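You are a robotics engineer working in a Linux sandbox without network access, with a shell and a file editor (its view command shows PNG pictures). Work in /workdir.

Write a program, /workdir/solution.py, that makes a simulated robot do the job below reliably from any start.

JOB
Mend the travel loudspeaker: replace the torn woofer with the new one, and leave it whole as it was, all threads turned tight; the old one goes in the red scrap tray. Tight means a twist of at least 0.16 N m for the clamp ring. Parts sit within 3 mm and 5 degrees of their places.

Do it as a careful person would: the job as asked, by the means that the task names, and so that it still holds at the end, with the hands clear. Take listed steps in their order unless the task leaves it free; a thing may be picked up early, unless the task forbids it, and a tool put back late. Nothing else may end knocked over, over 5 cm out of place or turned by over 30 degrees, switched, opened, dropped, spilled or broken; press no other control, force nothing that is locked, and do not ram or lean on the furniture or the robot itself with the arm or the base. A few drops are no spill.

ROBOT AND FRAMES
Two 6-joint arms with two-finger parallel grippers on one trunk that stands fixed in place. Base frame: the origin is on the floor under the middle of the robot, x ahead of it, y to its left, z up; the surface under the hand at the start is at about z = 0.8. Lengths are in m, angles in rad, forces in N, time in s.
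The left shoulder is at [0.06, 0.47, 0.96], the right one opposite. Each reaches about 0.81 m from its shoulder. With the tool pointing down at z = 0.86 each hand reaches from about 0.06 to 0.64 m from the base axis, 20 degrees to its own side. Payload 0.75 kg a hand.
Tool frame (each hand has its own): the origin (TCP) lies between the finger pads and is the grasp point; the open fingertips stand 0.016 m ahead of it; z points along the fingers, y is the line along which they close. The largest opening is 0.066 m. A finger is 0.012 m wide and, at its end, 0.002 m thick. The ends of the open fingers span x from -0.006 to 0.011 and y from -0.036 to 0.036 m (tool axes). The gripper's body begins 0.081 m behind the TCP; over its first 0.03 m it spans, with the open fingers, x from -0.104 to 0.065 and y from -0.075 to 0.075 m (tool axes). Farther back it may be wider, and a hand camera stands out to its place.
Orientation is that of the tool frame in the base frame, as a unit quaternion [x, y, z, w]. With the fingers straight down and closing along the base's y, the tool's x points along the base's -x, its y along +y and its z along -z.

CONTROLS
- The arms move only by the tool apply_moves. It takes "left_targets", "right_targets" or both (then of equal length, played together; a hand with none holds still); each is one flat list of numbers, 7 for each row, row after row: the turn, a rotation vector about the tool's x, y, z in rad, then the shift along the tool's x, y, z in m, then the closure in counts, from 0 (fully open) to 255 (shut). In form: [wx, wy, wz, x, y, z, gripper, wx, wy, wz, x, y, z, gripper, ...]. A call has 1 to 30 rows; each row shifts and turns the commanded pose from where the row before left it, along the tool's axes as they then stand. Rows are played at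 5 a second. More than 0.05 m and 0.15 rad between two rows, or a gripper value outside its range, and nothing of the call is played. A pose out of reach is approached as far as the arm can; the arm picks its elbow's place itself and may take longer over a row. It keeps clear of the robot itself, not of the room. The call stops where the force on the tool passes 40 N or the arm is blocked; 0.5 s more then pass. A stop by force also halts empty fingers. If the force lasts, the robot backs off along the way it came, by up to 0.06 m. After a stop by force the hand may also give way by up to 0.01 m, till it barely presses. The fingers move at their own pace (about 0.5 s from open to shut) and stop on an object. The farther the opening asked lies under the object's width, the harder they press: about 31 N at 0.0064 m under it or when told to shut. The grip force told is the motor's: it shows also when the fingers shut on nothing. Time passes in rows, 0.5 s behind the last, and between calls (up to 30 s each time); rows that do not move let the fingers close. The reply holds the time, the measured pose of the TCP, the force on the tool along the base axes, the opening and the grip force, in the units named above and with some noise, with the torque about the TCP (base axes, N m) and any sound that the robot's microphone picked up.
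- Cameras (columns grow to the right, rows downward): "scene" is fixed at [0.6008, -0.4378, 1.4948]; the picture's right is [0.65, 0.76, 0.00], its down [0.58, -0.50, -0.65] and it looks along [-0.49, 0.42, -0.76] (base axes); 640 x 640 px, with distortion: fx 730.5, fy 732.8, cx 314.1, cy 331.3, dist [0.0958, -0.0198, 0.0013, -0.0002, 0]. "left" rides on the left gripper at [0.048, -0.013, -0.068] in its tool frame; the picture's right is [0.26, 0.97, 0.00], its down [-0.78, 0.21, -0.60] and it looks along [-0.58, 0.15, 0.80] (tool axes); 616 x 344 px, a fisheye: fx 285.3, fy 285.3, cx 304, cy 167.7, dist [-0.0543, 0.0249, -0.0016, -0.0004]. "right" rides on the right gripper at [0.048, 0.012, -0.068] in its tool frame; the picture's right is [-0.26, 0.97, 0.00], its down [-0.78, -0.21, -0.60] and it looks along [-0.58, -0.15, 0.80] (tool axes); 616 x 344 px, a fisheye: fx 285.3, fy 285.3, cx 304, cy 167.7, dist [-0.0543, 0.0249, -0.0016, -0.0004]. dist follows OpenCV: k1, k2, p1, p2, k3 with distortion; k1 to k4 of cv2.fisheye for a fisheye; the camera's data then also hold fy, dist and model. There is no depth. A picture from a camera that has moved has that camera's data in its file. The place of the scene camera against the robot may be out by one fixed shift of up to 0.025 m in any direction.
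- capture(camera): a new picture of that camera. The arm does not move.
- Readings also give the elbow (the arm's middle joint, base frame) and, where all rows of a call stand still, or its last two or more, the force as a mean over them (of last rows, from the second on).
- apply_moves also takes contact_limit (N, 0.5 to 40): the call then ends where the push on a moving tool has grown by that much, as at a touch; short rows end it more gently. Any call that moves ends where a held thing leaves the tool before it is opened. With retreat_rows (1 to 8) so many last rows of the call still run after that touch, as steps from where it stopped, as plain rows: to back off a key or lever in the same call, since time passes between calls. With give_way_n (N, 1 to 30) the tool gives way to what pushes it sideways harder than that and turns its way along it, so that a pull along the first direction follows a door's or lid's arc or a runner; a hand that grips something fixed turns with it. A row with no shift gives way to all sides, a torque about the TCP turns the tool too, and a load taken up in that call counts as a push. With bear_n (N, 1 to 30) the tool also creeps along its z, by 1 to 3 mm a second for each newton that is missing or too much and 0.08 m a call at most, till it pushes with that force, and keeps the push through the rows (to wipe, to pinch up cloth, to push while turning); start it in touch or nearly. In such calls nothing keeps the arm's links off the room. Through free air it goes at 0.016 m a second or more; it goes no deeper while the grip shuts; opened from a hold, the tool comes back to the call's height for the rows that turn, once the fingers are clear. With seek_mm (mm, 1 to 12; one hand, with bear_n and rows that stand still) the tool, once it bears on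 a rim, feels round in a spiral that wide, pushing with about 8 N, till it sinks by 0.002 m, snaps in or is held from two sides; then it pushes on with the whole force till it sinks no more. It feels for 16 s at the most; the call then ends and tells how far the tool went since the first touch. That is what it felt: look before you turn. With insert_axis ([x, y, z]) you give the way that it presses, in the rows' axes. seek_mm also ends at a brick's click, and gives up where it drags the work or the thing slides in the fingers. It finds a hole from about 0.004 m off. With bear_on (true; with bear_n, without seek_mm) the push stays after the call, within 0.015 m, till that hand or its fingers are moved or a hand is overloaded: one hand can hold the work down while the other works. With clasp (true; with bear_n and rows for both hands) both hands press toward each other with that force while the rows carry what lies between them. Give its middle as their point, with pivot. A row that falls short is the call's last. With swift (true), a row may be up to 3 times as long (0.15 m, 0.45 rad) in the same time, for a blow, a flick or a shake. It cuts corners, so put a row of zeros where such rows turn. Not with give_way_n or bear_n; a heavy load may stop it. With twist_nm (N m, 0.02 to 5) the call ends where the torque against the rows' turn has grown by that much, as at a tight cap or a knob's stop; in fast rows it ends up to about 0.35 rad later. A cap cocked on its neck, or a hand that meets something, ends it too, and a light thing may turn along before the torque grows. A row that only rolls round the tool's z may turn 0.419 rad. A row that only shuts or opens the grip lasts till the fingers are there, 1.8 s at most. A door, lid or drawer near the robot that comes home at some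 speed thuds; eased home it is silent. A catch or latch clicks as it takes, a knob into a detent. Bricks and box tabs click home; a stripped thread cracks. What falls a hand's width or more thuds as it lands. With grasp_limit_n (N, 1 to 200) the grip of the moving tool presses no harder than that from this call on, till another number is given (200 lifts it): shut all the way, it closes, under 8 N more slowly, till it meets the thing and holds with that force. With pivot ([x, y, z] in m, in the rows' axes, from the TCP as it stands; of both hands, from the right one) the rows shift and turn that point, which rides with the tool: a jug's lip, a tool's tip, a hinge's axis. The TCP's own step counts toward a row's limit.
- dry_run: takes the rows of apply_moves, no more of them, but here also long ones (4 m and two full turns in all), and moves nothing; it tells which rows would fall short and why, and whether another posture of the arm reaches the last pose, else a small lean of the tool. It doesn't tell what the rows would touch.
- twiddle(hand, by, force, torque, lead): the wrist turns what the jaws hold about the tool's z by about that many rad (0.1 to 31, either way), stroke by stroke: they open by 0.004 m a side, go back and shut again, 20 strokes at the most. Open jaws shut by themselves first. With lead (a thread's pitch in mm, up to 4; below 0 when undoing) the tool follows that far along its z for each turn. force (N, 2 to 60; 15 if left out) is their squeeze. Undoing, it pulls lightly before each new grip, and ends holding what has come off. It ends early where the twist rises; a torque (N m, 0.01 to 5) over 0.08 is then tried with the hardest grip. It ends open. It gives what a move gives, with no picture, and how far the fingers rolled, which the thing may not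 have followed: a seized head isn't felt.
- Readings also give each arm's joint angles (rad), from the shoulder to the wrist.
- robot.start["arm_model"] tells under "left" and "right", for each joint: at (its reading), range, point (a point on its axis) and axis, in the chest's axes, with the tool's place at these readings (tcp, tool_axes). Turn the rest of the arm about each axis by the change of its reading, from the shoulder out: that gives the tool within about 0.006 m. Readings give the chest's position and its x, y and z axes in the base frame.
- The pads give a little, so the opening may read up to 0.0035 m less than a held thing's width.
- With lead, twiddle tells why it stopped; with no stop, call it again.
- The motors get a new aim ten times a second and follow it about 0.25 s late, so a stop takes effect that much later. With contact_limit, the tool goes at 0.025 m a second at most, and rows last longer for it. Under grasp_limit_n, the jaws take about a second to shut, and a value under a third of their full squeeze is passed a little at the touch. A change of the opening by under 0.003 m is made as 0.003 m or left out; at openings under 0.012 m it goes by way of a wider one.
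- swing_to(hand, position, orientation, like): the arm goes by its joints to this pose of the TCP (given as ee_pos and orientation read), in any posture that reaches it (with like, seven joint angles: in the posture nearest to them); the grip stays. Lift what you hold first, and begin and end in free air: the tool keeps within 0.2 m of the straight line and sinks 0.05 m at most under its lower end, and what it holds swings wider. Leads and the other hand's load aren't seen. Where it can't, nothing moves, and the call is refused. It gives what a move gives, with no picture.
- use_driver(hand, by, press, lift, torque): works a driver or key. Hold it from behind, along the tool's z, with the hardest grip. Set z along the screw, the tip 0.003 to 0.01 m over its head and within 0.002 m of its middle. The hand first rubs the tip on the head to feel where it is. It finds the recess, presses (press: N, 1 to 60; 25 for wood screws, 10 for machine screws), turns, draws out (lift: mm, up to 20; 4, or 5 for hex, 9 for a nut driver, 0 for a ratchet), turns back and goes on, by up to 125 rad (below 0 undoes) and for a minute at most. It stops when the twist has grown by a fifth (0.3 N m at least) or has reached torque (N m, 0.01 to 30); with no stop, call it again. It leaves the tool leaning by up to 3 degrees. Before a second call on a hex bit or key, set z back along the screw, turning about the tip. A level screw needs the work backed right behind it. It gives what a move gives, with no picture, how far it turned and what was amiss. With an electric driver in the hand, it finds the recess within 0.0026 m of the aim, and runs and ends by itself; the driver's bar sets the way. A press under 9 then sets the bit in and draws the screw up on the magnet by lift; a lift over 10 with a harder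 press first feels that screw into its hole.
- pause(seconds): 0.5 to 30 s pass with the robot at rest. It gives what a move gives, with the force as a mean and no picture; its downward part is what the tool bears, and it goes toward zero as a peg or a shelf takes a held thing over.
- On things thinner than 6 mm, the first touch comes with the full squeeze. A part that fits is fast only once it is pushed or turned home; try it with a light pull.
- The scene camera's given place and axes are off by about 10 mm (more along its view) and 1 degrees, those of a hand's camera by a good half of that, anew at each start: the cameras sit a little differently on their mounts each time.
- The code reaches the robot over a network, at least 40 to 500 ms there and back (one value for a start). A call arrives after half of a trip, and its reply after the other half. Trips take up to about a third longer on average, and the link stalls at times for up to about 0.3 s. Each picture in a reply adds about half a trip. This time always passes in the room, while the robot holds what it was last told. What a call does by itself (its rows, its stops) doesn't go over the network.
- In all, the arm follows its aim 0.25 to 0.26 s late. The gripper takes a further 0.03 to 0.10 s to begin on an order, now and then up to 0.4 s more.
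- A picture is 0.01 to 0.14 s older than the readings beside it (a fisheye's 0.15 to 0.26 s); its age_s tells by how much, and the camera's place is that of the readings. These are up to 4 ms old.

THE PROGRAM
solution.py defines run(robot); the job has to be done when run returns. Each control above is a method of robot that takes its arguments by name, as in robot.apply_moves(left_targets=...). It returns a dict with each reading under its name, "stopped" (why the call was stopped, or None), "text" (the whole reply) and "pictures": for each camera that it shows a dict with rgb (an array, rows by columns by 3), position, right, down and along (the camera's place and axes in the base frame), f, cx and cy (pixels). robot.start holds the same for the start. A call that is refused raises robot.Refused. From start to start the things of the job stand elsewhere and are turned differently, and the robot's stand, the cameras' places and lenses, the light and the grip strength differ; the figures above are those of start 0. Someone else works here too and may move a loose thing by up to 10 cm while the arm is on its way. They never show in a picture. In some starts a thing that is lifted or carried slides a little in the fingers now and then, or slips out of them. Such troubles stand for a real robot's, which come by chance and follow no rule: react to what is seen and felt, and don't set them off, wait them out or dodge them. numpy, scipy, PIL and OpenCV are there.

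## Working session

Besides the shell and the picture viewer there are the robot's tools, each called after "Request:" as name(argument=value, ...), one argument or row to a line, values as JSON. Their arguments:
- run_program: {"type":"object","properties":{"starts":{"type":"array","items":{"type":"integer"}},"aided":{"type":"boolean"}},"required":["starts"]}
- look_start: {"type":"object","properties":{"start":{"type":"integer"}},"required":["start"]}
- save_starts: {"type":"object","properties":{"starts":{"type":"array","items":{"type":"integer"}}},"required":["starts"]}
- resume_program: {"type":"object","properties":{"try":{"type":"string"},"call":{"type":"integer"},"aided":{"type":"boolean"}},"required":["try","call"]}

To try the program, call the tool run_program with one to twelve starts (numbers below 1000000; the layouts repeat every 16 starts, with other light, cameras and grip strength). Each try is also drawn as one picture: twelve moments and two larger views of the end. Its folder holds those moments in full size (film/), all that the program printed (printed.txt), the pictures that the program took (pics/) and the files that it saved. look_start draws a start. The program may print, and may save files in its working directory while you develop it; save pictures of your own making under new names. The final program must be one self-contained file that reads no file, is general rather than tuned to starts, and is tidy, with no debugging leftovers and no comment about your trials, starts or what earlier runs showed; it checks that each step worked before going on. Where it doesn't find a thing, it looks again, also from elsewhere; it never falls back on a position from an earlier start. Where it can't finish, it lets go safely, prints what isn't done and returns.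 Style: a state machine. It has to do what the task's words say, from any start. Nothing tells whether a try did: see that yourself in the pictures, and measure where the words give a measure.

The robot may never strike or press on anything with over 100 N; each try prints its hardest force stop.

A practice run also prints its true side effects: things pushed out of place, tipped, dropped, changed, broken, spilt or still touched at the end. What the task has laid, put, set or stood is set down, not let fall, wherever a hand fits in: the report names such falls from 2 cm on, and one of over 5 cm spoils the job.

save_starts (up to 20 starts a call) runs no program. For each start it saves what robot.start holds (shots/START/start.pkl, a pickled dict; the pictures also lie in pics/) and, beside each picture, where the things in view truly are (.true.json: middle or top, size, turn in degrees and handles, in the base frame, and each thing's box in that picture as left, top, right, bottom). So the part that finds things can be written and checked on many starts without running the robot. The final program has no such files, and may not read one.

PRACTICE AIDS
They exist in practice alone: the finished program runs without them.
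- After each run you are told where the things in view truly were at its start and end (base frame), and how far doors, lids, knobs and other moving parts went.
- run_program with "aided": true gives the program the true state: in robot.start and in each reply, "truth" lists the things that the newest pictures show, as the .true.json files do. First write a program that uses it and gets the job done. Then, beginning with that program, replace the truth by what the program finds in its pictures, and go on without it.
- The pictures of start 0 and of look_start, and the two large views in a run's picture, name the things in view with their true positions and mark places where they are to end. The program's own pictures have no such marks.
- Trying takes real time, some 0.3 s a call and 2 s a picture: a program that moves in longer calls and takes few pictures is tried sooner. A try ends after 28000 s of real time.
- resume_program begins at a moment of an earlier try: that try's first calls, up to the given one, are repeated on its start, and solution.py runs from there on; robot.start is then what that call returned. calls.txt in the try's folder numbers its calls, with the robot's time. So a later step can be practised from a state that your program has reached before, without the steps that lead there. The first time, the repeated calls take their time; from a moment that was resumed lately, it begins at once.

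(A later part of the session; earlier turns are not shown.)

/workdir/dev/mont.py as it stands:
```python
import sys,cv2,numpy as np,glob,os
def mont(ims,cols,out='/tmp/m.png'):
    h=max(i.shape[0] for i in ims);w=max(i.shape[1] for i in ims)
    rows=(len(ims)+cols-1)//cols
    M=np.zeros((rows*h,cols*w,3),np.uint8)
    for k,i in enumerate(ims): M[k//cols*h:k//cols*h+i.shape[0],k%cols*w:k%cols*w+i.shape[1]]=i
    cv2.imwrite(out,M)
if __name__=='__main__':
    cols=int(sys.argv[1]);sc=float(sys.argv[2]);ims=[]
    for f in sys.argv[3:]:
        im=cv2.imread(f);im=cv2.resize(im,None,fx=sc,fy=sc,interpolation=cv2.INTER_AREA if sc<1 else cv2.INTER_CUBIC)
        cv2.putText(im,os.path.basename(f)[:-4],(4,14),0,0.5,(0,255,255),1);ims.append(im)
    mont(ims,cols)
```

```bash
cd /workdir; cat dev/src/70_repair.py | head -300
```

```text
# ---------------------------------------------------------------- planning

UPRIGHT_REACH = 0.568       # from the shoulder, with the fingers straight down
LEANING_REACH = 0.71
NEAREST_WORK = 0.25         # clear of the robot's trunk and of the bench's edge
LABEL_SPOTS = [np.array([x, 0.004, CASE_TOP]) for x in (0.043, 0.053)]


def plan_move(cell, part, source, targets):
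    """The easiest stance for taking the part from which it can be brought to one of the targets, or None."""
    plans = []
    for hand in cell.hands:
        for lean in LEANS:
            for take in hand.grasps(part, source, [lean])[:5]:
                give = hand.placing(part, inverse(take.tool) @ source, targets, take.q)
                if give:
                    take.cost += give.cost
                    plans.append(take)
    return easiest(plans)


def plan_pull(cell):
    """Stances for one hand round the grille and the other on the label, and the spot on the label."""
    plans = []
    grille = Solid(GRILLE, cell.case, (0, 0), GRILLE.radius, TABLE + GRILLE.seat)
    for puller in cell.hands:
        grips = puller.grasps(GRILLE, cell.seat(GRILLE), FULL_LEANS)
        for spot in LABEL_SPOTS:
            holds = puller.other.presses(apply(cell.case, spot), FULL_LEANS, cell.solids([SPEAKER]) + [grille])
            for grip in grips if holds else ():
                gaps = ball_gap(grip.balls, np.array([hold.balls for hold in holds]))
                costs = [0.5 * hold.cost for hold in holds] + 60 * np.maximum(0.022 - gaps, 0) + 20 * spot[0]
                if gaps[costs.argmin()] > 0.012:
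                    plans.append((grip.cost + costs.min(), grip, holds[costs.argmin()], spot))
    return min(plans, key=lambda plan: plan[0])[1:] if plans else None


def overreach(cell, places):
    """By how much the arms would fall short of their work, were the case's axis at each of these places."""
    short = np.min([hand.stretch(places) for hand in cell.hands], axis=0) - UPRIGHT_REACH
    short = np.maximum(short, NEAREST_WORK - places[..., 0])
    if cell.untouched(GRILLE):
        label = places + cell.case[:3, :3] @ LABEL_SPOTS[0]
        both = [np.maximum(hand.stretch(places), hand.other.stretch(label)) for hand in cell.hands]
        short = np.maximum(short, np.min(both, axis=0) - LEANING_REACH)
    return short


def plan_slide(cell, spare):
    """The least shift of the case over bare bench that brings it within reach."""
    shifts = grid(span(0.1, MAP_STEP), span(0.1, MAP_STEP), [0.0])
    shifts = shifts[overreach(cell, cell.case[:3, 3] + shifts) < -spare]
    rim = apply(cell.case, rounded_rim(*CASE_ENDS, CASE_HALF_WIDTH, CASE_CORNER)[0][::4])
    room = np.min([solid.distance(rim + shifts[:, None]) for solid in cell.solids([SPEAKER])], axis=(0, 2))
    return shifts[(np.linalg.norm(shifts, axis=1) + 5 * np.maximum(0.015 - room, 0)).argmin()]


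# ---------------------------------------------------------------- the job

PULLS = [(22, 0), (22, 8), (22, 12), (22, 16), (22, 20), (22, 24), (26, 24), (26, 28),    # N: on the case, on the grille
         (18, 28), (26, 28), (26, 32), (16, 32), (27, 32)]
STROKE = 2.8                # the wrist rolls this far to either side in a stroke
RING_TURNS = 3.3            # the ring is free after so many turns
RING_TWIST = 0.21           # N m, beyond the friction of the wrist
SWEEP = grid([0.3, 0.5], [-0.3, -0.1, 0.1, 0.3], [TABLE])


class State(Enum):
    SEARCH = "find a thing"
    CALIBRATE = "calibrate the arms"
    PUT_DOWN = "set down what a hand holds"
    SLIDE = "slide the speaker within reach"
    PULL_GRILLE = "pull the grille off"
    UNSCREW = "unscrew the clamp ring"
    SCRAP = "put the torn woofer in the scrap tray"
    INSERT = "put the new woofer in"
    SEAT_RING = "set the clamp ring on its thread"
    TIGHTEN = "turn the clamp ring tight"
    FIT_GRILLE = "set the grille on"
    PRESS_GRILLE = "press the grille home"
    SLIDE_BACK = "slide the speaker back"
    CHECK = "check the work"


FITTING = {State.INSERT: NEW, State.SEAT_RING: RING, State.TIGHTEN: RING, State.FIT_GRILLE: GRILLE, State.PRESS_GRILLE: GRILLE}
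PATIENCE = 16               # for one state; a pass counts as 1, a failure as 3


class Repair:
    """The state machine. Each state does one step and checks it; the next state follows from where the things are."""

    def __init__(self, robot):
        self.robot = robot
        self.cell = Cell(robot)
        self.hands = self.cell.hands
        self.done = set()
        self.home = None
        self.spare = 0.0
        self.turned = 0.0
        self.ring_press = 10.0      # N; keeps the case from turning with the ring

    def due(self):
        """The states that are still to be gone through, in their order."""
        cell, where = self.cell, self.cell.where
        self.done -= {state for state, part in FITTING.items() if where[part] is not Place.CASE}
        to_open = State.INSERT not in self.done
        found = where[SPEAKER] is not Place.UNKNOWN
        rules = [(State.PUT_DOWN, any(hand.part for hand in self.hands)),
                 (State.SEARCH, not found),
                 (State.CALIBRATE, State.CALIBRATE not in self.done),
                 (State.SEARCH, Place.UNKNOWN in where.values()),
                 (State.SLIDE, found and State.PRESS_GRILLE not in self.done
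                  and overreach(cell, cell.case[:3, 3]) > 0.008 - self.spare),
                 (State.PULL_GRILLE, to_open and where[GRILLE] is Place.CASE),
                 (State.UNSCREW, to_open and where[RING] is Place.CASE),
                 (State.SCRAP, where[TORN] is not Place.TRAY),
                 *((state, state not in self.done) for state in FITTING),
                 (State.SLIDE_BACK, self.home is not None and apart(self.home[:3, 3], cell.case[:3, 3]) > 0.03),
                 (State.CHECK, State.CHECK not in self.done)]
        return list(dict.fromkeys(state for state, is_due in rules if is_due))

    def run(self):
        effort = Counter()
        for hand in self.hands:
            hand.relax()
        while (due := self.due()) and effort[due[0]] < PATIENCE:
            effort[due[0]] += 1 if self.step(due[0]) else 3
        if due:
            self.give_up()
            print("Not done: " + "; ".join(state.value for state in due) + ".")
        else:
            print("The loudspeaker is mended.")

    def step(self, state):
        try:
            getattr(self, state.name.lower())()
            return True
        except (Trouble, self.robot.Refused) as trouble:
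            print(f"{state.value}: {trouble}")
            self.recover()
            return False

    def attempt(self, action):
        try:
            action()
        except (Trouble, self.robot.Refused) as trouble:
            print(f"while drawing back: {trouble}")

    def recover(self):
        """Bring both hands clear, keeping only what they carry."""
        for hand in self.hands:
            self.attempt(hand.draw_back)
        if self.hands[0].gap_to_other([self.hands[0].q]) < 0.05:
            self.attempt(min(self.hands, key=lambda hand: hand.opening + bool(hand.part)).park)
        for hand in self.hands:
            if not hand.part:
                self.attempt(lambda: hand.set_opening(WIDEST))
        self.cell.case_may_have_moved(0.01)

    def give_up(self):
        for hand in self.hands:
            if hand.part:
                self.attempt(hand.put_down_here)
        for hand in self.hands:
            self.attempt(hand.park)

    def nearest(self, point):
        return min(self.hands, key=lambda hand: hand.stretch(point))

    # ------------------------------------------------ finding things

    def search_views(self, part):
        last = self.cell.frame_of(part)
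        if last is None:
            yield self.cell.scene()
        elif self.nearest(last[:3, 3]).go_to_view(last[:3, 3], 0.24):
            yield self.nearest(last[:3, 3]).look()
        for hand in self.hands:
            hand.park()
        yield self.cell.scene()
        for point in SWEEP:
            if self.nearest(point).go_to_view(point, 0.28):
                yield self.nearest(point).look()

    def search(self):
        part = next(part for part, place in self.cell.where.items() if place is Place.UNKNOWN)
        for view in self.search_views(part):
            found = [find_case(view)] if part is SPEAKER else self.cell.spot(view, part)
            for seen in filter(None, found):
                self.cell.note(part, seen.frame)
                return
            if part.seat and see_part(view, part, self.cell.seat(part), 0.02, 0.004, 8):
                self.cell.where[part] = Place.CASE
                return
        raise Trouble(f"the {part.name} is nowhere to be seen")

    def calibrate(self):
        """Each hand finds its camera's place from its fingers, and its reading errors from views of the case."""
        cell = self.cell
        for hand in self.hands:
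            pictures, postures = [self.robot.start["pictures"][hand.name]], []
            for distance in (0.22, 0.19, 0.17, 0.2, 0.24, 0.18):
                if not hand.go_to_view(apply(cell.case, CASE_MIDDLE + Z * CASE_TOP), distance, postures):
                    break
                postures.append(hand.q.copy())
                pictures.append(hand.picture())
                mount = find_mount(pictures, hand.stated_mount, hand.opening)
                if mount is not None:
                    hand.mount = mount
                    view = View(pictures[-1], hand.tool() @ hand.mount)
                    cell.sight_case(hand, view, 0.02 if hand.sightings else 0.045)
                    cell.map_bench(view)
                    cell.notice(view)
                if hand.sightings >= 3:
                    break
        if not all(hand.sightings for hand in self.hands):
            raise Trouble("a hand has not seen both its fingers and the case")
        self.home = cell.case
        self.done.add(State.CALIBRATE)

    # ------------------------------------------------ moving things

    def put_down(self):
        for hand in self.hands:
            if hand.part:
                hand.other.park()
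                hand.put_down([hand])

    def fetch(self, part, targets):
        """Pick the part up for these targets; where no hand reaches both ends, it is handed over by way of the bench."""
        cell = self.cell
        stance = plan_move(cell, part, cell.frame_of(part), targets)
        if stance is None:
            stance = easiest(grasp for hand in self.hands for grasp in hand.grasps(part, cell.frame_of(part), LEANS))
            if stance is None:
                raise Trouble(f"the {part.name} is out of reach")
            stance.hand.pick(part, stance)
            stance.hand.put_down(self.hands, lambda spot: plan_move(cell, part, spot, targets))
            return self.fetch(part, targets)
        stance.hand.pick(part, stance)
        return stance.hand

    def aim_at_case(self, hand, targets, height):
        """Bring the held part that much over its seat, by sight; returns the seat's pose."""
        yaw = yaw_of(hand.bring_over(targets, height + 0.008))
        seat = self.cell.seat(hand.part)
        for reach in (0.03, 0.012):
            known, seat = seat, hand.sight_case(reach)[0] @ pose(Z * hand.part.seat)
            if apart(known[:3, 3], seat[:3, 3]) > reach:
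                raise Trouble("the speaker has moved")
            seat = flat_pose(*seat[:3, 3], yaw)
            hand.settle(hand.holding_at(seat, height), 0.0012, 0.002)
        return seat

    def drag_case(self, shift):
        cell, part = self.cell, self.cell.outermost()
        stance = easiest(grasp for hand in self.hands for grasp in hand.grasps(part, cell.frame_of(part), LEANS)
                         if posture_ok(hand.joints_for(shifted(grasp.tool, shift))))
        if stance is None:
            raise Trouble("no hand can slide the speaker")
        hand, goal = stance.hand, cell.case[:3, 3] + shift
        hand.other.park()
        hand.reach_for(part, stance)
        hand.clasp(part)
        held = inverse(hand.tool()) @ cell.case
        try:
            hand.move(shifted(hand.tool(), (goal - cell.case[:3, 3]) * (1 + 0.003 / np.linalg.norm(shift))), 0.005, rest=1)
        finally:
            cell.note(SPEAKER, hand.tool() @ held)
        hand.release()
        hand.rise()
        hand.sight_case()

    def slide(self):
        self.drag_case(plan_slide(self.cell, self.spare))

    def slide_back(self):
        shift = self.home[:3, 3] - self.cell.case[:3, 3]
        self.drag_case(shift)

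    # ------------------------------------------------ taking the speaker apart

    def pull_grille(self):
        cell = self.cell
        plan = plan_pull(cell)
        if plan is None:
            self.spare += 0.015
            raise Trouble("the hands can't both reach the speaker")
        grip, hold, spot = plan
        puller, holder = grip.hand, hold.hand
        puller.park()
        known, axes = cell.case, hold.tool[:3, :3]
        holder.hover(hold.tool, 0.04)
        case, _ = holder.sight_case(0.03)
        if apart(case[:3, 3], known[:3, 3]) > 0.01:
            raise Trouble("the speaker has moved")
        holder.set_opening(0.0)
        holder.touch(placed(apply(case, spot), axes, lowest_corner(axes)))
```

```bash
cd /workdir; cat dev/src/70_repair.py | tail -n +301; cat dev/footer.py; cat dev/build.sh dev/ev.sh dev/ed.py
```

```text
        holder.push(-Z * PULLS[0][0])
        frame = puller.reach_for(GRILLE, grip)
        puller.clasp(GRILLE)
        start = puller.tool()
        self.prise(puller, holder, frame[:3, 3])
        puller.take_up(GRILLE, inverse(start) @ frame)
        puller.check_grip()
        puller.move(shifted(start, Z * 0.032), 0.005, rest=1)
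        holder.rise()
        holder.park()
        holder.set_opening(WIDEST)
        puller.sight_case()
        puller.put_down([puller, self.nearest(cell.case[:3, 3])])

    def prise(self, puller, holder, top):
        """Pull ever harder till the grille comes. Where the arm's strength ends, pressing the case back down adds to it."""
        height, puller.heard, last = puller.tool()[2, 3], "", PULLS[0]
        for forces in PULLS[1:]:
            try:
                if forces[0] != last[0]:
                    holder.push(-Z * forces[0])
                else:
                    puller.push(Z * forces[1], top)
            except Trouble:
                if "pop" not in puller.heard:
                    raise
            if "pop" in puller.heard or (forces[1] <= 16 and puller.tool()[2, 3] > height + 0.006):
                return
            last = forces
        raise Trouble("the grille has not come off")

    def grip_ring(self, worker, roll):
        """Take the ring squarely from above, with the wrist at that roll, and bear down on it; returns its pose."""
        cell = self.cell
        if worker.holds(RING):
            worker.release()
            worker.rise(RING.grip + 0.01)
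            worker.roll_to(roll)
            cell.case_may_have_moved(0.003)
        else:
            worker.other.park()
            self.over_ring(worker, roll, 0.025)
        for _ in range(3):
            ring = worker.sight(RING, 0.03)
            grasp = grasp_pose(RING, ring[:3, 3], hand_axes(heading_of(worker.tool()), 0), 0.0)
            if apart(grasp[:3, 3], worker.tool()[:3, 3]) < 0.008:
                worker.move(shifted(grasp, Z * (RING.grip + 0.006)), rest=1)
                worker.settle(grasp)
                worker.clasp(RING)
                worker.push(-Z * self.ring_press)
                return worker.gripped(RING, ring)
            if overreach(cell, cell.case[:3, 3]) > 0.008:
                break
            self.over_ring(worker, roll, 0.015)
        raise Trouble("the speaker has moved")

    def over_ring(self, worker, roll, height):
        top = self.cell.seat(RING)[:3, 3] + Z * (RING.grip + height)
        q = worker.joints_for(grasp_pose(RING, top, hand_axes(0, 0), 0.0))
        worker.travel(None if q is None else np.r_[q[:5], roll])

    def unscrew(self):
        cell = self.cell
        worker = self.nearest(cell.case[:3, 3])
        while self.turned < 2 * np.pi * (RING_TURNS + 2):
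            ring = self.grip_ring(worker, STROKE)
            stroke = np.clip(abs(2 * np.pi * RING_TURNS - self.turned), 2.2, 2 * STROKE)
            worker.screw(ring[:3, 3], (0.0 if self.turned else self.break_loose(worker, ring)) - stroke)
            self.turned += stroke
            if self.turned > 2 * np.pi * RING_TURNS - 0.1 and self.lift_ring(worker, ring):
                worker.put_down([worker])
                return
        self.turned = 0.0
        raise Trouble("the ring does not come free")

    def break_loose(self, worker, ring):
        """Undo the ring slowly until it runs lightly; returns how far it has turned."""
        worker.screw(ring[:3, 3], -0.35, 0.04)
        twists = []
        for _ in range(3):
            worker.screw(ring[:3, 3], -0.08, 0.04)
            twists.append(abs(worker.torque[2]))
        if np.mean(twists) > 0.22:
            self.press_harder()
            raise Trouble("the case turns with the ring")
        return 0.35 + 0.08 * len(twists)

    def lift_ring(self, worker, ring):
        """Lift the ring off its thread; if the case comes along, set it back."""
        ring, start = worker.gripped(RING, ring), worker.tool()
        worker.move(shifted(start, Z * 0.012), 0.002, rest=1)
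        ring = worker.tool() @ inverse(start) @ ring
        seen = self.cell.measure_case(worker.look(), 0.012, [(ring, RING.radius + 0.002, -RING.height, 0.0)])
        if not seen or (inverse(seen.frame) @ ring)[2, 3] < RING.seat + THREAD_LENGTH + 0.004:
            worker.move(start, 0.002, rest=1)
            return False
        worker.take_up(RING, inverse(worker.tool()) @ ring)
        worker.rise(0.018)
        worker.check_load(worker.look())
        return True

    def scrap(self):
        cell = self.cell
        floor = pose(Z * (TRAY_FLOOR + TORN.height - TRAY.height))
        hand = self.fetch(TORN, turns_of(cell.frames[TRAY] @ floor))
        for _ in range(3):
            known = cell.frames[TRAY]
            yaw = yaw_of(hand.bring_over(turns_of(known @ floor), 0.035))
            view = hand.look()
            hand.check_load(view)
            tray = hand.sight(TRAY, 0.03, view)
            if apart(tray[:3, 3], known[:3, 3]) < 0.015:
                hand.lower(flat_pose(*(tray @ floor)[:3, 3], yaw))
                hand.let_go()
                hand.rise()
                hand.sight(TORN, 0.015)
                return
        raise Trouble("the tray keeps moving")

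    # ------------------------------------------------ putting it together

    def check_seat(self, hand, part, low, high, offset, tilt):
        """Measure the part against the case: its height over its seat and its offset (m), and its tilt (degrees)."""
        case, view = hand.sight_case()
        seat = case @ pose(Z * part.seat)
        seen = see_part(view, part, shifted(seat, Z * (low + high) / 2), 0.01, 0.003, 5)
        if not seen:
            self.cell.lose(part)
        miss = inverse(seat) @ seen.frame
        if not (low < miss[2, 3] < high and np.hypot(*miss[:2, 3]) < offset and tilt_of(miss) < np.radians(tilt)):
            raise Trouble(f"the {part.name} does not sit right")

    def insert(self):
        targets = turns_of(self.cell.seat(NEW))
        hand = self.fetch(NEW, targets)
        hand.lower(self.aim_at_case(hand, targets, 0.023), 0.0007)
        hand.let_go()
        self.cell.where[NEW] = Place.CASE
        hand.rise(0.015)
        self.check_seat(hand, NEW, -0.004, 0.004, 0.003, 7)
        self.done.add(State.INSERT)

    def seat_ring(self):
        """The ring is let go just over the neck, so that it finds the start of the thread by itself."""
        targets = turns_of(self.cell.seat(RING))
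        hand = self.fetch(RING, targets)
        seat = self.aim_at_case(hand, targets, THREAD_LENGTH + 0.02)
        hand.settle(hand.holding_at(seat, THREAD_LENGTH + 0.009), 0.0006, 0.0015)
        hand.set_opening(WIDEST)
        hand.part, self.cell.where[RING] = None, Place.CASE
        hand.rise(0.008)
        self.cell.case_may_have_moved(0.003)
        self.check_seat(hand, RING, -0.001, THREAD_LENGTH + 0.002, 0.002, 5)
        self.done.add(State.SEAT_RING)

    def tighten(self):
        worker = self.nearest(self.cell.case[:3, 3])
        friction, self.turned = worker.roll_friction(), 0.0
        for _ in range(7):
            ring = self.grip_ring(worker, -STROKE)
            if worker.screw(ring[:3, 3], 2 * STROKE, twist_nm=0.12) and self.try_twist(worker, friction):
                worker.release()
                worker.rise(0.02)
                self.check_seat(worker, RING, -0.002, 0.0018, 0.002, 5)
                self.done.add(State.TIGHTEN)
                return
        self.done.discard(State.SEAT_RING)
        raise Trouble("the ring has not taken the thread")

    def try_twist(self, worker, friction):
        """Turn the ring on in small steps; tells whether it takes the full twist at several of them."""
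        ring, firm = self.grip_ring(worker, 0.0), 0
        for _ in range(16):
            worker.screw(ring[:3, 3], 0.045)
            firm += worker.torque[2] - friction > RING_TWIST
            if firm == 4:
                return True
        self.press_harder()
        return False

    def press_harder(self):
        self.ring_press = min(self.ring_press + 3, 18)

    def fit_grille(self):
        targets = turns_of(self.cell.seat(GRILLE), 6)
        hand = self.fetch(GRILLE, targets)
        hand.lower(self.aim_at_case(hand, targets, 0.025) @ pose(Z * 0.004), 0.0008)
        hand.let_go()
        self.cell.where[GRILLE] = Place.CASE
        hand.rise()
        self.check_seat(hand, GRILLE, -0.002, 0.012, 0.003, 8)
        self.done.add(State.FIT_GRILLE)

    def press_grille(self):
        cell = self.cell
        top = cell.seat(GRILLE)[:3, 3]
        stance = easiest(press for hand in self.hands for press in hand.presses(top, LEANS, cell.solids([SPEAKER])))
        if stance is None:
            raise Trouble("the grille is out of reach")
        hand, axes = stance.hand, stance.tool[:3, :3]
        hand.other.park()
        hand.hover(stance.tool, 0.03)
        top = hand.sight(GRILLE, 0.03)[:3, 3]
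        hand.set_opening(0.0)
        hand.touch(placed(top, axes, TIP))
        hand.heard = ""
        for force in range(12, 40, 4):
            hand.push(-Z * force, top)
            if "snap" in hand.heard:
                break
        hand.rise()
        hand.set_opening(WIDEST)
        self.check_seat(hand, GRILLE, -0.0015, 0.001 if "snap" in hand.heard else 0.0006, 0.002, 3)
        self.done.add(State.PRESS_GRILLE)

    def check(self):
        """A last look at the tray, since others work here too; then the hands go clear."""
        cell = self.cell
        hand = self.nearest(cell.frames[TRAY][:3, 3])
        if hand.go_to_view(cell.frames[TRAY][:3, 3], 0.2):
            view = hand.look()
            hand.sight(TRAY, 0.03, view)
            hand.sight(TORN, 0.03, view)
        for hand in self.hands:
            hand.park()
        if cell.where[TORN] is Place.TRAY:
            self.done.add(State.CHECK)


def run(robot):
    Repair(robot).run()


# ---- development logging only
import pickle as _pickle, time as _time, traceback as _tb
np.set_printoptions(precision=1, suppress=True, linewidth=220)
_U = np.array([1e3, 1e3, 1e3, 57.3, 57.3, 57.3])
_dbg = open('dbg.txt', 'w'); _LOG = []; _NOW = {'truth': {}, 'n': 0, 'pic': 0, 't': 0}
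def D(*a): print(f"[{_NOW['n']} p{_NOW['pic']} t{_NOW['t']:.0f}]", *a, file=_dbg, flush=True)
def TR():
    T = _NOW['truth']
    return ' | '.join(f"{n.split()[-1 if n[0] in 'trc' and 'woofer' not in n else 0]} {np.round(np.array(T[n]['centre']) * 1e3).astype(int)} y{T[n]['yaw']:.0f} t{T[n]['tilt']}" for n in ('travel loudspeaker', 'round grille', 'clamp ring', 'torn woofer', 'new woofer') if n in T)
class _Proxy:
    def __init__(s, r): s.r = r; s.start = r.start; s.Refused = r.Refused; s.note(r.start)
    def note(s, rep):
        if rep.get('truth'): _NOW['truth'] = {t['name']: t for t in rep['truth'] if 'centre' in t}
    def __getattr__(s, m):
        def call(**k):
            rep = getattr(s.r, m)(**k); _NOW['n'] += 1; s.note(rep); _NOW['t'] = rep.get('t', _NOW['t'])
            if m == 'capture': _NOW['pic'] += 1
            small = {a: b for a, b in rep.items() if a != 'pictures'}
            small['pictures'] = {c: {a: b for a, b in p.items() if a != 'rgb'} for c, p in rep.get('pictures', {}).items()}
            _LOG.append((m, k, small))
            odd = [l for l in rep['text'].split('\n') if not l.startswith(('left_', 'right_', 'chest', 't:', 'taken')) and 'joints allow' not in l]
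            odd = [l for l in odd if not l.startswith('stops so far')]
            if odd: D('  >>', m, odd)
            return rep
        return call
_VIEWS = []
_look = Arm.look
def _look2(s):
    v = _look(s); _VIEWS.append((_NOW['pic'], s.name, v.frame, s.tool(), s.opening, _NOW['truth'])); return v
Arm.look = _look2
_learn = Cell.learn
def _learn2(s, arm, seen):
    m = gap(seen.frame, s.case); r = _learn(s, arm, seen)
    D('learn', arm.name, seen.support, round(seen.share, 2), 'miss', m * _U, 'rest', gap(r, s.case) * _U, 'case', s.case[:2, 3] * 1e3, round(np.degrees(yaw_of(s.case)), 1), 'err', np.degrees(arm.error[:6]), arm.error[6:] * 1e3); return r
Cell.learn = _learn2
_settle = Arm.settle
def _settle2(s, tool, *a, **k):
    n = _NOW['n']
    try: _settle(s, tool, *a, **k)
    finally: D('settle', s.name, _NOW['n'] - n, gap(s.tool(), tool) * _U)
Arm.settle = _settle2
class _P(_pickle.Pickler):
    def persistent_id(s, o):
        if isinstance(o, _Proxy): return 'robot'
        if isinstance(o, type) and globals().get(o.__name__) is o and o.__module__ == __name__: return o.__name__
class _UP(_pickle.Unpickler):
    def persistent_load(s, k): return s.robot if k == 'robot' else globals()[k]
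def CK(obj, name):
    with open(f"ck_{_NOW['n']:04d}_{name}.pkl", 'wb') as f: _P(f).dump((obj, dict(_NOW)))
def LOAD(robot):
    import base64, io
    u = _UP(io.BytesIO(base64.b64decode(_STATE))); u.robot = robot; obj, now = u.load(); _NOW.update(now); _NOW['pic'] = 0; return obj
_step = Repair.step
def _step2(s, state):
    CK(s, state.name); D('=====', state.name, TR()); return _step(s, state)
Repair.step = _step2
_print = print
def print(*a, **k):
    if 'file' not in k: D('PRINT', *a)
    _print(*a, **k)
_push = Arm.push
def _push2(s, force, *a, **k):
    h = s.heard; _push(s, force, *a, **k)
    if abs(force[2]) > 10.5 or force[2] > 0: D('push', s.name, force[2], 'F', s.force, 'z', round(s.tool()[2, 3] * 1e3, 1))
Arm.push = _push2
_screw = Arm.screw
def _screw2(s, c, angle, *a, **k):
    r = _screw(s, c, angle, *a, **k); D('screw', round(angle, 2), 'Tz', s.torque[2], 'F', s.force[2], 'z', round(s.tool()[2, 3] * 1e3, 1), 'w', s.opening); return r
Arm.screw = _screw2
_fric = Arm.roll_friction
def _fric2(s):
    r = _fric(s); D('friction', r); return r
Arm.roll_friction = _fric2
def _run(robot):
    if '_STATE' not in globals(): return Repair(robot).run()
    r = LOAD(robot)
    if 'experiment' in globals(): return experiment(r)
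    for h in r.hands: h.relax = lambda h=h: h.__dict__.pop('relax')
    r.run()
def run(robot):
    try: _run(_Proxy(robot)); D('===== END', TR())
    except Exception: D(_tb.format_exc()); raise
    finally: _pickle.dump((_LOG, _VIEWS), open('log.pkl', 'wb'))
#!/bin/bash
# build.sh -> final (no footer);  build.sh dbg -> with footer;  build.sh dev/eN.py -> experiment + footer;  CK=file.pkl embeds a checkpoint
cd /workdir
if [ -z "$1" ]; then cat dev/src/*.py > solution.py
elif [ "$1" = dbg ]; then cat dev/src/*.py dev/footer.py > solution.py
else cat dev/src/*.py "$@" dev/footer.py > solution.py; fi
if [ -n "$CK" ]; then echo "_STATE = '$(base64 -w0 $CK)'" >> solution.py; fi
python3 -m py_compile solution.py
#!/bin/bash
# ev.sh RUN_startN [pattern] : states, prints and notable events
grep -E "${2:-=====|PRINT|>>|Error|Traceback}" /workdir/runs/$1/dbg.txt | sed 's/  */ /g; s/\[ /[/g; s/ \]/]/g; s/; the commanded pose is now the measured one//; s/loudspeaker/spk/' | cut -c1-${W:-200}
def sub(f, a, b):
    f='/workdir/dev/src/'+f if '/' not in f else f
    s=open(f).read(); assert s.count(a)==1, (f,s.count(a),a); open(f,'w').write(s.replace(a,b))
def between(f, a, b, new):
    """replace from marker a up to (not including) marker b"""
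    f='/workdir/dev/src/'+f if '/' not in f else f
    s=open(f).read(); assert s.count(a)==1,(f,s.count(a),a); i=s.index(a); j=len(s) if b is None else s.index(b,i+1); open(f,'w').write(s[:i]+new+s[j:])
ARM,HANDS,REPAIR,CELL,THINGS,VISION,SPACE='40_arm.py','60_hands.py','70_repair.py','50_cell.py','30_things.py','20_vision.py','45_space.py'
```

```bash
cd /workdir; for s in 8 9; do echo "--- $s"; W=230 dev/ev.sh 051_start$s | head -40; done; ls runs/051_start8 runs/051_start8/pics | head -40; cat dev/pic.py dev/calls.py
```

```text
--- 8
[2 p0 t2] ===== SEARCH spk [359 -45 824] y-19 t0 | grille [330 -35 852] y-19 t0 | ring [330 -35 851] y-19 t0 | torn [330 -35 843] y-19 t0 | new [354 -183 812] y61 t0
[3 p1 t2] ===== CALIBRATE spk [359 -45 824] y-19 t0 | grille [330 -35 852] y-19 t0 | ring [330 -35 851] y-19 t0 | torn [330 -35 843] y-19 t0 | new [354 -183 812] y61 t0
[17 p7 t40] ===== PULL_GRILLE spk [359 -45 824] y-19 t0 | grille [330 -35 852] y-19 t0 | ring [330 -35 851] y-19 t0 | torn [330 -35 843] y-19 t0 | new [354 -183 812] y61 t0
[39 p10 t84] >> apply_moves ['heard: pop']
[53 p12 t110] ===== UNSCREW spk [359 -45 824] y-19 t0 | grille [264 14 810] y-30 t0 | ring [330 -35 851] y-19 t0 | torn [330 -35 843] y-19 t0 | new [354 -183 812] y61 t0
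[132 p24 t258] ===== SCRAP spk [359 -45 824] y-18 t0 | grille [264 14 810] y-30 t0 | ring [289 -116 808] y45 t0 | torn [330 -36 843] y-18 t0 | new [354 -183 812] y61 t0
[135 p25 t269] PRINT put the torn woofer in the scrap tray: the torn woofer stands elsewhere than planned for
[139 p25 t273] ===== SCRAP spk [359 -45 824] y-18 t0 | grille [264 14 810] y-30 t0 | ring [289 -116 808] y45 t0 | torn [330 -36 843] y-18 t0 | new [354 -183 812] y61 t0
[141 p26 t278] PRINT put the torn woofer in the scrap tray: the torn woofer stands elsewhere than planned for
[145 p26 t282] ===== SCRAP spk [359 -45 824] y-18 t0 | grille [264 14 810] y-30 t0 | ring [289 -116 808] y45 t0 | torn [330 -36 843] y-18 t0 | new [354 -183 812] y61 t0
[147 p27 t287] PRINT put the torn woofer in the scrap tray: the torn woofer stands elsewhere than planned for
[151 p27 t291] ===== SCRAP spk [359 -45 824] y-18 t0 | grille [264 14 810] y-30 t0 | ring [289 -116 808] y45 t0 | torn [330 -36 843] y-18 t0 | new [354 -183 812] y61 t0
[153 p28 t296] PRINT put the torn woofer in the scrap tray: the torn woofer stands elsewhere than planned for
[157 p28 t300] ===== SCRAP spk [359 -45 824] y-18 t0 | grille [264 14 810] y-30 t0 | ring [289 -116 808] y45 t0 | torn [330 -36 843] y-18 t0 | new [354 -183 812] y61 t0
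[159 p29 t305] PRINT put the torn woofer in the scrap tray: the torn woofer stands elsewhere than planned for
[163 p29 t309] ===== SCRAP spk [359 -45 824] y-18 t0 | grille [264 14 810] y-30 t0 | ring [289 -116 808] y45 t0 | torn [330 -36 843] y-18 t0 | new [354 -183 812] y61 t0
[165 p30 t315] PRINT put the torn woofer in the scrap tray: the torn woofer stands elsewhere than planned for
[170 p30 t324] PRINT Not done: put the torn woofer in the scrap tray; put the new woofer in; set the clamp ring on its thread; turn the clamp ring tight; set the grille on; press the grille home; check the work.
[170 p30 t324] ===== END spk [359 -45 824] y-18 t0 | grille [264 14 810] y-30 t0 | ring [289 -116 808] y45 t0 | torn [330 -36 843] y-18 t0 | new [354 -183 812] y61 t0
--- 9
[2 p0 t2] ===== SEARCH spk [503 66 824] y-94 t0 | grille [505 97 852] y-94 t0 | ring [505 97 851] y-94 t0 | torn [505 97 843] y-94 t0 | new [410 -142 812] y23 t0
[3 p1 t2] ===== CALIBRATE spk [503 66 824] y-94 t0 | grille [505 97 852] y-94 t0 | ring [505 97 851] y-94 t0 | torn [505 97 843] y-94 t0 | new [410 -142 812] y23 t0
[18 p7 t43] ===== SLIDE spk [503 66 824] y-94 t0 | grille [505 97 852] y-94 t0 | ring [505 97 851] y-94 t0 | torn [505 97 843] y-94 t0 | new [410 -142 812] y23 t0
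[34 p10 t71] PRINT slide the speaker within reach: the spk is not where it was
[39 p10 t76] ===== SEARCH spk [489 76 824] y-92 t0 | grille [490 107 852] y-93 t0 | ring [490 107 851] y-92 t0 | torn [490 107 843] y-93 t0 | new [410 -142 812] y23 t0
[41 p11 t78] ===== PULL_GRILLE spk [489 76 824] y-92 t0 | grille [490 107 852] y-93 t0 | ring [490 107 851] y-92 t0 | torn [490 107 843] y-93 t0 | new [410 -142 812] y23 t0
[66 p14 t122] >> apply_moves ['stopped in row 2 (right hand): the force on the tool passed its limit at 41 N (the readings are from after the stop)']
[66 p14 t122] PRINT pull the grille off: the left arm was stopped in row 2 (right hand): the force on the tool passed its limit at 41 N (the readings are from after the stop)
[76 p14 t140] ===== PULL_GRILLE spk [490 76 824] y-94 t0 | grille [492 107 852] y-92 t0 | ring [492 107 851] y-94 t0 | torn [492 107 843] y-94 t0 | new [410 -142 812] y23 t0
[101 p17 t181] >> apply_moves ['heard: pop', 'stopped in row 2 (right hand): the force on the tool passed its limit at 40 N (the readings are from after the stop)']
[106 p18 t193] PRINT pull the grille off: the spk is not where it was
[109 p18 t196] ===== PUT_DOWN spk [491 76 824] y-95 t0 | grille [494 107 894] y-91 t2 | ring [494 107 851] y-95 t0 | torn [494 106 843] y-95 t0 | new [410 -142 812] y23 t0
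[118 p19 t210] ===== SEARCH spk [491 76 824] y-95 t0 | grille [510 206 810] y-119 t0 | ring [494 107 851] y-95 t0 | torn [494 106 843] y-95 t0 | new [410 -142 812] y23 t0
[122 p21 t218] ===== UNSCREW spk [491 76 824] y-95 t0 | grille [510 206 810] y-119 t0 | ring [494 107 851] y-95 t0 | torn [494 106 843] y-95 t0 | new [410 -142 812] y23 t0
[210 p34 t369] ===== SCRAP spk [491 75 824] y-95 t0 | grille [510 206 810] y-119 t0 | ring [397 80 808] y-48 t0 | torn [494 106 843] y-95 t0 | new [410 -142 812] y23 t0
[212 p35 t373] PRINT put the torn woofer in the scrap tray: the torn woofer stands elsewhere than planned for
[216 p35 t377] ===== SCRAP spk [491 75 824] y-95 t0 | grille [510 206 810] y-119 t0 | ring [397 80 808] y-48 t0 | torn [494 106 843] y-95 t0 | new [410 -142 812] y23 t0
[218 p36 t379] PRINT put the torn woofer in the scrap tray: the torn woofer stands elsewhere than planned for
[222 p36 t382] ===== SCRAP spk [491 75 824] y-95 t0 | grille [510 206 810] y-119 t0 | ring [397 80 808] y-48 t0 | torn [494 106 843] y-95 t0 | new [410 -142 812] y23 t0
[224 p37 t388] PRINT put the torn woofer in the scrap tray: the torn woofer stands elsewhere than planned for
[228 p37 t392] ===== SCRAP spk [491 75 824] y-95 t0 | grille [510 206 810] y-119 t0 | ring [397 80 808] y-48 t0 | torn [494 106 843] y-95 t0 | new [410 -142 812] y23 t0
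[232 p39 t399] PRINT put the torn woofer in the scrap tray: the spk is not where it was
[236 p39 t402] ===== SEARCH spk [491 75 824] y-95 t0 | grille [510 206 810] y-119 t0 | ring [397 80 808] y-48 t0 | torn [494 106 843] y-95 t0 | new [410 -142 812] y23 t0
[238 p40 t405] ===== SCRAP spk [491 75 824] y-95 t0 | grille [510 206 810] y-119 t0 | ring [397 80 808] y-48 t0 | torn [494 106 843] y-95 t0 | new [410 -142 812] y23 t0
[240 p41 t407] PRINT put the torn woofer in the scrap tray: the torn woofer stands elsewhere than planned for
[244 p41 t411] ===== SCRAP spk [491 75 824] y-95 t0 | grille [510 206 810] y-119 t0 | ring [397 80 808] y-48 t0 | torn [494 106 843] y-95 t0 | new [410 -142 812] y23 t0
[246 p42 t416] PRINT put the torn woofer in the scrap tray: the torn woofer stands elsewhere than planned for
[251 p42 t424] PRINT Not done: put the torn woofer in the scrap tray; put the new woofer in; set the clamp ring on its thread; turn the clamp ring tight; set the grille on; press the grille home; check the work.
[251 p42 t424] ===== END spk [491 75 824] y-95 t0 | grille [510 206 810] y-119 t0 | ring [397 80 808] y-48 t0 | torn [494 106 843] y-95 t0 | new [410 -142 812] y23 t0
runs/051_start8:
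calls.txt
ck_0002_SEARCH.pkl
ck_0003_CALIBRATE.pkl
ck_0017_PULL_GRILLE.pkl
ck_0053_UNSCREW.pkl
ck_0132_SCRAP.pkl
ck_0139_SCRAP.pkl
ck_0145_SCRAP.pkl
ck_0151_SCRAP.pkl
ck_0157_SCRAP.pkl
ck_0163_SCRAP.pkl
dbg.txt
film
film.png
log.pkl
pics
printed.txt
solution.py

runs/051_start8/pics:
000_left.json
000_left.png
000_right.json
000_right.png
000_scene.json
000_scene.png
003_scene.json
003_scene.png
008_left.json
008_left.png
010_left.json
010_left.png
013_left.json
013_left.png
017_right.json
017_right.png
020_right.json
020_right.png
023_right.json
# pic.py RUN p1 p2 ... : montage of hand pictures (by picture number), with the case fit drawn if -f
exec(open('/workdir/dev/lab.py').read())
args=[a for a in sys.argv[2:] if a[0]!='-']; V={v['pic']:v for v in load_run(sys.argv[1])}; ims=[]
for p in map(int,args):
    v=V[p]['view']; im=bgr(v)
    if '-f' in sys.argv:
        s=find_case(v) or fit_outline(v,search_case(v,true_case(V[p]['truth']),0.02,0.02,0.1),case_outline(),spread(.01,.005,2,6))
        if s:
            c=case_outline()(v,s.frame)[0]
            for u in v.pixels(apply(s.frame,c.points)): cv2.circle(im,tuple(np.round(u).astype(int).tolist()),1,(255,0,255),-1)
            for u in edge_matches(v,s.frame,c,2.5)[2]: cv2.circle(im,tuple(np.round(u).astype(int).tolist()),1,(0,255,0),-1)
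            print(p,s.support,round(s.share,2))
    cv2.putText(im,f'p{p}',(5,18),0,.6,(0,255,255),2); ims.append(im)
while len(ims)%2 and len(ims)>1: ims.append(0*ims[0])
cv2.imwrite('/tmp/m.png',np.vstack([np.hstack(ims[i:i+2]) for i in range(0,len(ims),2)]))
# calls.py RUN from to [arm]: compact per-call readings
import sys,pickle,glob,numpy as np
np.set_printoptions(precision=1,suppress=True,linewidth=220)
d=glob.glob(f'/workdir/runs/{sys.argv[1]}*')[0]; LOG,V=pickle.load(open(d+'/log.pkl','rb'))
first=int(open(d+'/dbg.txt').readline().split()[0][1:]); off=first if first>2 else 0
a,b=int(sys.argv[2]),int(sys.argv[3]); last={}
for i,(m,k,r) in enumerate(LOG,1+off):
    if not a<=i<=b: continue
    if m=='capture':
        T={t['name']:t for t in r.get('truth') or [] if 'centre' in t}
        s=' | '.join(f"{n.split()[-1 if 'woofer' not in n else 0][:5]} {np.round(np.array(T[n]['centre'])*1e3).astype(int)} y{T[n]['yaw']:.0f} t{T[n]['tilt']}" for n in ('travel loudspeaker','round grille','clamp ring','torn woofer','new woofer') if n in T and (last.get(n)!=(T[n]['centre'],T[n]['yaw'])))
        for n in T: last[n]=(T[n]['centre'],T[n].get('yaw'))
        print(i,'look',k['camera'][0],' '.join(s.split())); continue
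    arm=sys.argv[4] if len(sys.argv)>4 else k.get('hand') or ('left' if 'left_targets' in k else 'right')
    rows=np.reshape(k.get(arm+'_targets',[]),(-1,7))
    o={x:y for x,y in k.items() if x in('twist_nm','grasp_limit_n')}
    s=f"{i} {m[:5]} {arm[0]} n{len(rows)} t{r['t']:.0f} p{np.array(r[arm+'_ee_pos'])*1e3} q5 {r[arm+'_joint angles'][6]:.2f} F{np.round(r[arm+'_force']).astype(int)} Tz{r[arm+'_ft_torque'][2]:.2f} w{r[arm+'_grip_width']*1e3:.1f} {o or ''} {(r['stopped'] or '')[:60]} {r.get('heard') or ''}"
    print(' '.join(s.split()))
```

```bash
cd /workdir; cat dev/lab.py; W=260 dev/ev.sh 051_start8 'learn|=====' | cut -c1-250 | sed -n 1,30p
```

```text
# dev helpers for offline work: exec(open('dev/lab.py').read())
import pickle,glob,time,sys,json,os
for _f in sorted(glob.glob('/workdir/dev/src/*.py')): exec(compile(open(_f).read(),_f,'exec'))
sys.path.insert(0,'/workdir/dev')
from mont import mont
np.set_printoptions(precision=2,suppress=True,linewidth=200)
U=np.array([1e3,1e3,1e3,57.3,57.3,57.3])
def shot(s):
    st=pickle.load(open(f'/workdir/shots/{s}/start.pkl','rb'));d={}
    for c in ['scene','left','right']:
        for t in json.load(open(f'/workdir/shots/{s}/pics/000_{c}.true.json'))['things']: d.setdefault(t['name'],t)
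    return st,d
def true_case(d):
    t=d['travel loudspeaker'];return flat_pose(*t['centre'][:2],.8,np.radians(t['yaw']))@pose(-CASE_MIDDLE)
def bgr(v): return np.ascontiguousarray(v.rgb[...,::-1].astype(np.uint8))
def load_run(name):
    """views of a run: list of dict(view, arm, tool, opening, truth, file)"""
    d=glob.glob(f'/workdir/runs/{name}*')[0]
    LOG,V=pickle.load(open(d+'/log.pkl','rb'))
    caps=[(k['camera'],r['pictures'][k['camera']]) for m,k,r in LOG if m=='capture']
    files=sorted(glob.glob(d+'/pics/*.png'),key=lambda f:(int(os.path.basename(f).split('_')[0]),f))[-len(caps):]
    out=[]
    for pic,name,frame,tool,opening,truth in V:
        p=dict(caps[pic-1][1]);p['rgb']=cv2.imread(files[pic-1])[...,::-1]
        out.append(dict(view=View(p,frame),arm=name,tool=tool,opening=opening,truth=truth,file=os.path.basename(files[pic-1])[:-4],pic=pic))
    return out
def rectify(v,frame,half=0.032,res=0.0001,img=None):
    a=span(half,res);g=grid(a,a);P=apply(frame,np.c_[g[:,1],-g[:,0],0*g[:,0]]);px=v.pixels(P).reshape(len(a),len(a),2).astype(np.float32)
    return cv2.remap(bgr(v) if img is None else img,px[...,0],px[...,1],cv2.INTER_CUBIC)
def plot(series, w=1500, h=230, out='/tmp/m.png'):
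    """series: list of (title, [(x, y, bgr), ...])"""
    ims=[]
    for title,sets in series:
        im=np.full((h,w,3),255,np.uint8); xs=np.concatenate([s[0] for s in sets]); ys=np.concatenate([s[1] for s in sets])
        x0,x1=xs.min(),xs.max(); y0,y1=np.percentile(ys,[0.5,99.5]); y1+=1e-9
        fx=lambda x:(40+(np.asarray(x)-x0)/(x1-x0+1e-9)*(w-50)).astype(int); fy=lambda y:(h-15-(np.clip(y,y0,y1)-y0)/(y1-y0)*(h-25)).astype(int)
        st=10**np.floor(np.log10((y1-y0)/2))
        for v in np.arange(np.ceil(y0/st),y1/st)*st: cv2.line(im,(40,int(fy(v))),(w,int(fy(v))),(220,220,220)); cv2.putText(im,f'{v:g}',(0,int(fy(v))+4),0,.4,(0,0,0))
        st=10**np.floor(np.log10((x1-x0)/3))
        for v in np.arange(np.ceil(x0/st),x1/st)*st: cv2.putText(im,f'{v:g}',(int(fx(v))-8,h-2),0,.35,(0,0,0))
        for x,y,c in sets:
            for a,b in zip(fx(x),fy(y)): cv2.circle(im,(int(a),int(b)),2,c,-1)
        cv2.putText(im,title,(45,12),0,.5,(0,0,0)); ims.append(im)
    cv2.imwrite(out,np.vstack(ims))
[2 p0 t2] ===== SEARCH spk [359 -45 824] y-19 t0 | grille [330 -35 852] y-19 t0 | ring [330 -35 851] y-19 t0 | torn [330 -35 843] y-19 t0 | new [354 -183 812] y61 t0
[3 p1 t2] ===== CALIBRATE spk [359 -45 824] y-19 t0 | grille [330 -35 852] y-19 t0 | ring [330 -35 851] y-19 t0 | torn [330 -35 843] y-19 t0 | new [354 -183 812] y61 t0
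[6 p2 t12] learn left 198 0.99 miss [-11.6 6.5 10.6 -2.1 2.4 -0.6] rest [0.2 0.1 0.5 -0. 0. -0.] case [334.8 -27.7] -19.7 err [-0.4 0.2 0.2 3. -0.3 0.3] [0. -0.3 -0.1]
[8 p3 t16] learn left 200 0.95 miss [-1.7 -0.8 -0. -0.1 -0.4 -0.3] rest [-0.2 0.1 0. -0.1 -0.1 -0.1] case [330.8 -31.6] -19.7 err [-0.9 0.4 0.1 3. -0.7 -0.2] [0.1 -0.2 0.7]
[10 p4 t20] learn left 192 1.02 miss [-0.4 -0.2 -0.1 -0.3 0.3 0.] rest [-0. -0. -0. -0.1 0.2 0.] case [330.6 -31.2] -19.9 err [-0.9 0.4 0.1 3.1 -0.6 -0.1] [0.1 -0.3 1.2]
[13 p5 t31] learn right 197 0.98 miss [2.2 -9.6 -5.6 -0.4 -1.7 2.9] rest [0.1 0.2 0.1 0.2 -0. 0.] case [329.6 -32.8] -20.0 err [-0.1 -0.1 -0.2 1. -0.2 2.9] [0.1 0.8 0.3]
[15 p6 t35] learn right 203 1.0 miss [0.7 -0.9 -0.7 -1.7 -0.2 -0.1] rest [-0. 0. -0. -0.2 0. 0.1] case [333.5 -32.] -19.5 err [-0.9 -0. -0.1 2. -0.4 1.1] [0. 1.7 -0.3]
[17 p7 t40] learn right 172 0.97 miss [0.1 0.4 -1.6 0.4 -0.1 0.3] rest [0.1 0.1 -0.4 0.1 0. 0.1] case [335.4 -33.4] -19.2 err [-1.2 -0. -0.3 1.8 0.1 0.7] [0.1 3.5 -0.5]
[17 p7 t40] ===== PULL_GRILLE spk [359 -45 824] y-19 t0 | grille [330 -35 852] y-19 t0 | ring [330 -35 851] y-19 t0 | torn [330 -35 843] y-19 t0 | new [354 -183 812] y61 t0
[19 p8 t47] learn right 193 1.0 miss [0.6 0.2 0.5 0.1 -0.1 -0.] rest [0.1 0. 0.2 0. -0. -0.] case [335.2 -33.3] -19.2 err [-1.1 0. -0.3 1.7 0.1 0.8] [0. 3.4 -0.3]
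[28 p9 t70] learn left 63 1.0 miss [-1.4 -0.8 0.2 -0.3 0.3 0.1] rest [-0.3 -0.2 0.2 -0.2 0.2 0.1] case [334.9 -33.3] -19.1 err [-0.5 0.5 -0.1 3.4 -0.6 -0.5] [-0.1 -3.4 1.]
[30 p10 t72] learn left 51 1.02 miss [-0.3 -0.2 -0.3 -0.2 0.2 0.3] rest [-0.1 -0.1 -0.1 -0.1 0.1 0.2] case [334.8 -33.3] -19.1 err [-0.5 0.5 -0.1 3.5 -0.6 -0.4] [-0. -3.4 1.2]
[44 p11 t95] learn left 45 1.05 miss [0.4 0.1 0.2 -0. 0.1 -0.] rest [0.1 0. 0.1 -0. 0.1 -0.1] case [334.8 -33.3] -19.1 err [-0.5 0.6 -0.1 3.4 -0.6 -0.4] [-0. -3.4 1.3]
[53 p12 t110] ===== UNSCREW spk [359 -45 824] y-19 t0 | grille [264 14 810] y-30 t0 | ring [330 -35 851] y-19 t0 | torn [330 -35 843] y-19 t0 | new [354 -183 812] y61 t0
[56 p13 t121] learn right 135 0.73 miss [0.1 -0.9 -0.4 -0.2 -0.2 0.] rest [0. -0.2 -0.2 -0.1 -0.2 -0.] case [334.8 -33.1] -19.1 err [-1. 0.1 -0.4 1.8 0.1 0.8] [0. 3. -0.2]
[76 p15 t158] learn right 119 0.68 miss [-0.3 -0.9 0. -0.2 -0.1 0.2] rest [0. -0.1 -0. -0.1 -0.1 0.] case [334.2 -33.8] -18.9 err [-1. 0.1 -0.4 1.8 0.1 0.8] [0. 2.9 -0.3]
[92 p17 t189] learn right 121 0.67 miss [-0.1 0. -0.2 -0.1 -0.1 0.1] rest [0. -0. -0.1 -0.1 -0.1 0.] case [334. -33.6] -18.9 err [-1. 0.1 -0.4 1.9 0.1 0.8] [0. 2.9 -0.2]
[109 p19 t221] learn right 125 0.69 miss [0.1 0.1 -0. -0. -0. -0.] rest [0. -0. -0. -0. -0. -0.] case [334.1 -33.5] -18.9 err [-1. 0.1 -0.4 1.9 0.1 0.8] [0. 2.8 -0.2]
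[132 p24 t258] ===== SCRAP spk [359 -45 824] y-18 t0 | grille [264 14 810] y-30 t0 | ring [289 -116 808] y45 t0 | torn [330 -36 843] y-18 t0 | new [354 -183 812] y61 t0
[135 p25 t269] learn left 56 0.73 miss [-25.2 8.9 0.1 -0.1 0.6 -0.3] rest [-0.1 -0.1 0.2 -0.1 0.6 -0.1] case [309. -24.6] -19.1 err [-0.5 0.6 -0.1 3.5 -0.6 -0.4] [-0. -3. 1.2]
[139 p25 t273] ===== SCRAP spk [359 -45 824] y-18 t0 | grille [264 14 810] y-30 t0 | ring [289 -116 808] y45 t0 | torn [330 -36 843] y-18 t0 | new [354 -183 812] y61 t0
[141 p26 t278] learn left 76 0.63 miss [25.1 -10. 0.4 0.2 -0.3 0.1] rest [0.1 0.1 0.2 0.2 -0.2 0.] case [333.4 -34.5] -19.0 err [-0.5 0.5 -0.1 3.4 -0.6 -0.4] [0. -3.1 1.2]
[145 p26 t282] ===== SCRAP spk [359 -45 824] y-18 t0 | grille [264 14 810] y-30 t0 | ring [289 -116 808] y45 t0 | torn [330 -36 843] y-18 t0 | new [354 -183 812] y61 t0
[147 p27 t287] learn left 59 0.74 miss [-26. 10.2 0. 0.1 0.5 -0.] rest [-0.3 0.1 0.1 0. 0.4 -0.1] case [307.9 -24.5] -18.9 err [-0.5 0.5 -0.1 3.4 -0.6 -0.5] [0. -3. 1.2]
[151 p27 t291] ===== SCRAP spk [359 -45 824] y-18 t0 | grille [264 14 810] y-30 t0 | ring [289 -116 808] y45 t0 | torn [330 -36 843] y-18 t0 | new [354 -183 812] y61 t0
[153 p28 t296] learn left 77 0.64 miss [25.9 -9.8 -0.8 0.3 -0.2 0.] rest [0.2 0.1 -0.4 0.2 -0.2 0.] case [333.4 -34.7] -18.9 err [-0.5 0.5 -0.1 3.3 -0.6 -0.4] [-0. -3. 1.1]
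[157 p28 t300] ===== SCRAP spk [359 -45 824] y-18 t0 | grille [264 14 810] y-30 t0 | ring [289 -116 808] y45 t0 | torn [330 -36 843] y-18 t0 | new [354 -183 812] y61 t0
[159 p29 t305] learn left 56 0.71 miss [-30.1 11.1 0.4 -0. 0.3 -0.1] rest [-0.8 0.2 0.3 -0. 0.3 -0.1] case [304.3 -23.8] -19.0 err [-0.5 0.5 -0.1 3.4 -0.6 -0.5] [-0. -3. 1.1]
[163 p29 t309] ===== SCRAP spk [359 -45 824] y-18 t0 | grille [264 14 810] y-30 t0 | ring [289 -116 808] y45 t0 | torn [330 -36 843] y-18 t0 | new [354 -183 812] y61 t0
[165 p30 t315] learn left 74 0.62 miss [29.9 -11.1 0.7 0.2 -0.3 0.1] rest [0.1 0.1 0.3 0.3 -0.2 0.] case [333.3 -34.9] -18.9 err [-0.5 0.5 -0.1 3.3 -0.6 -0.5] [-0. -3. 1.]
```

```bash
cd /workdir; python3 dev/pic.py 051_start8 25 26 9 11 -f
```

```text
25 77 0.52
26 76 0.63
9 64 1.0
11 47 0.7
```

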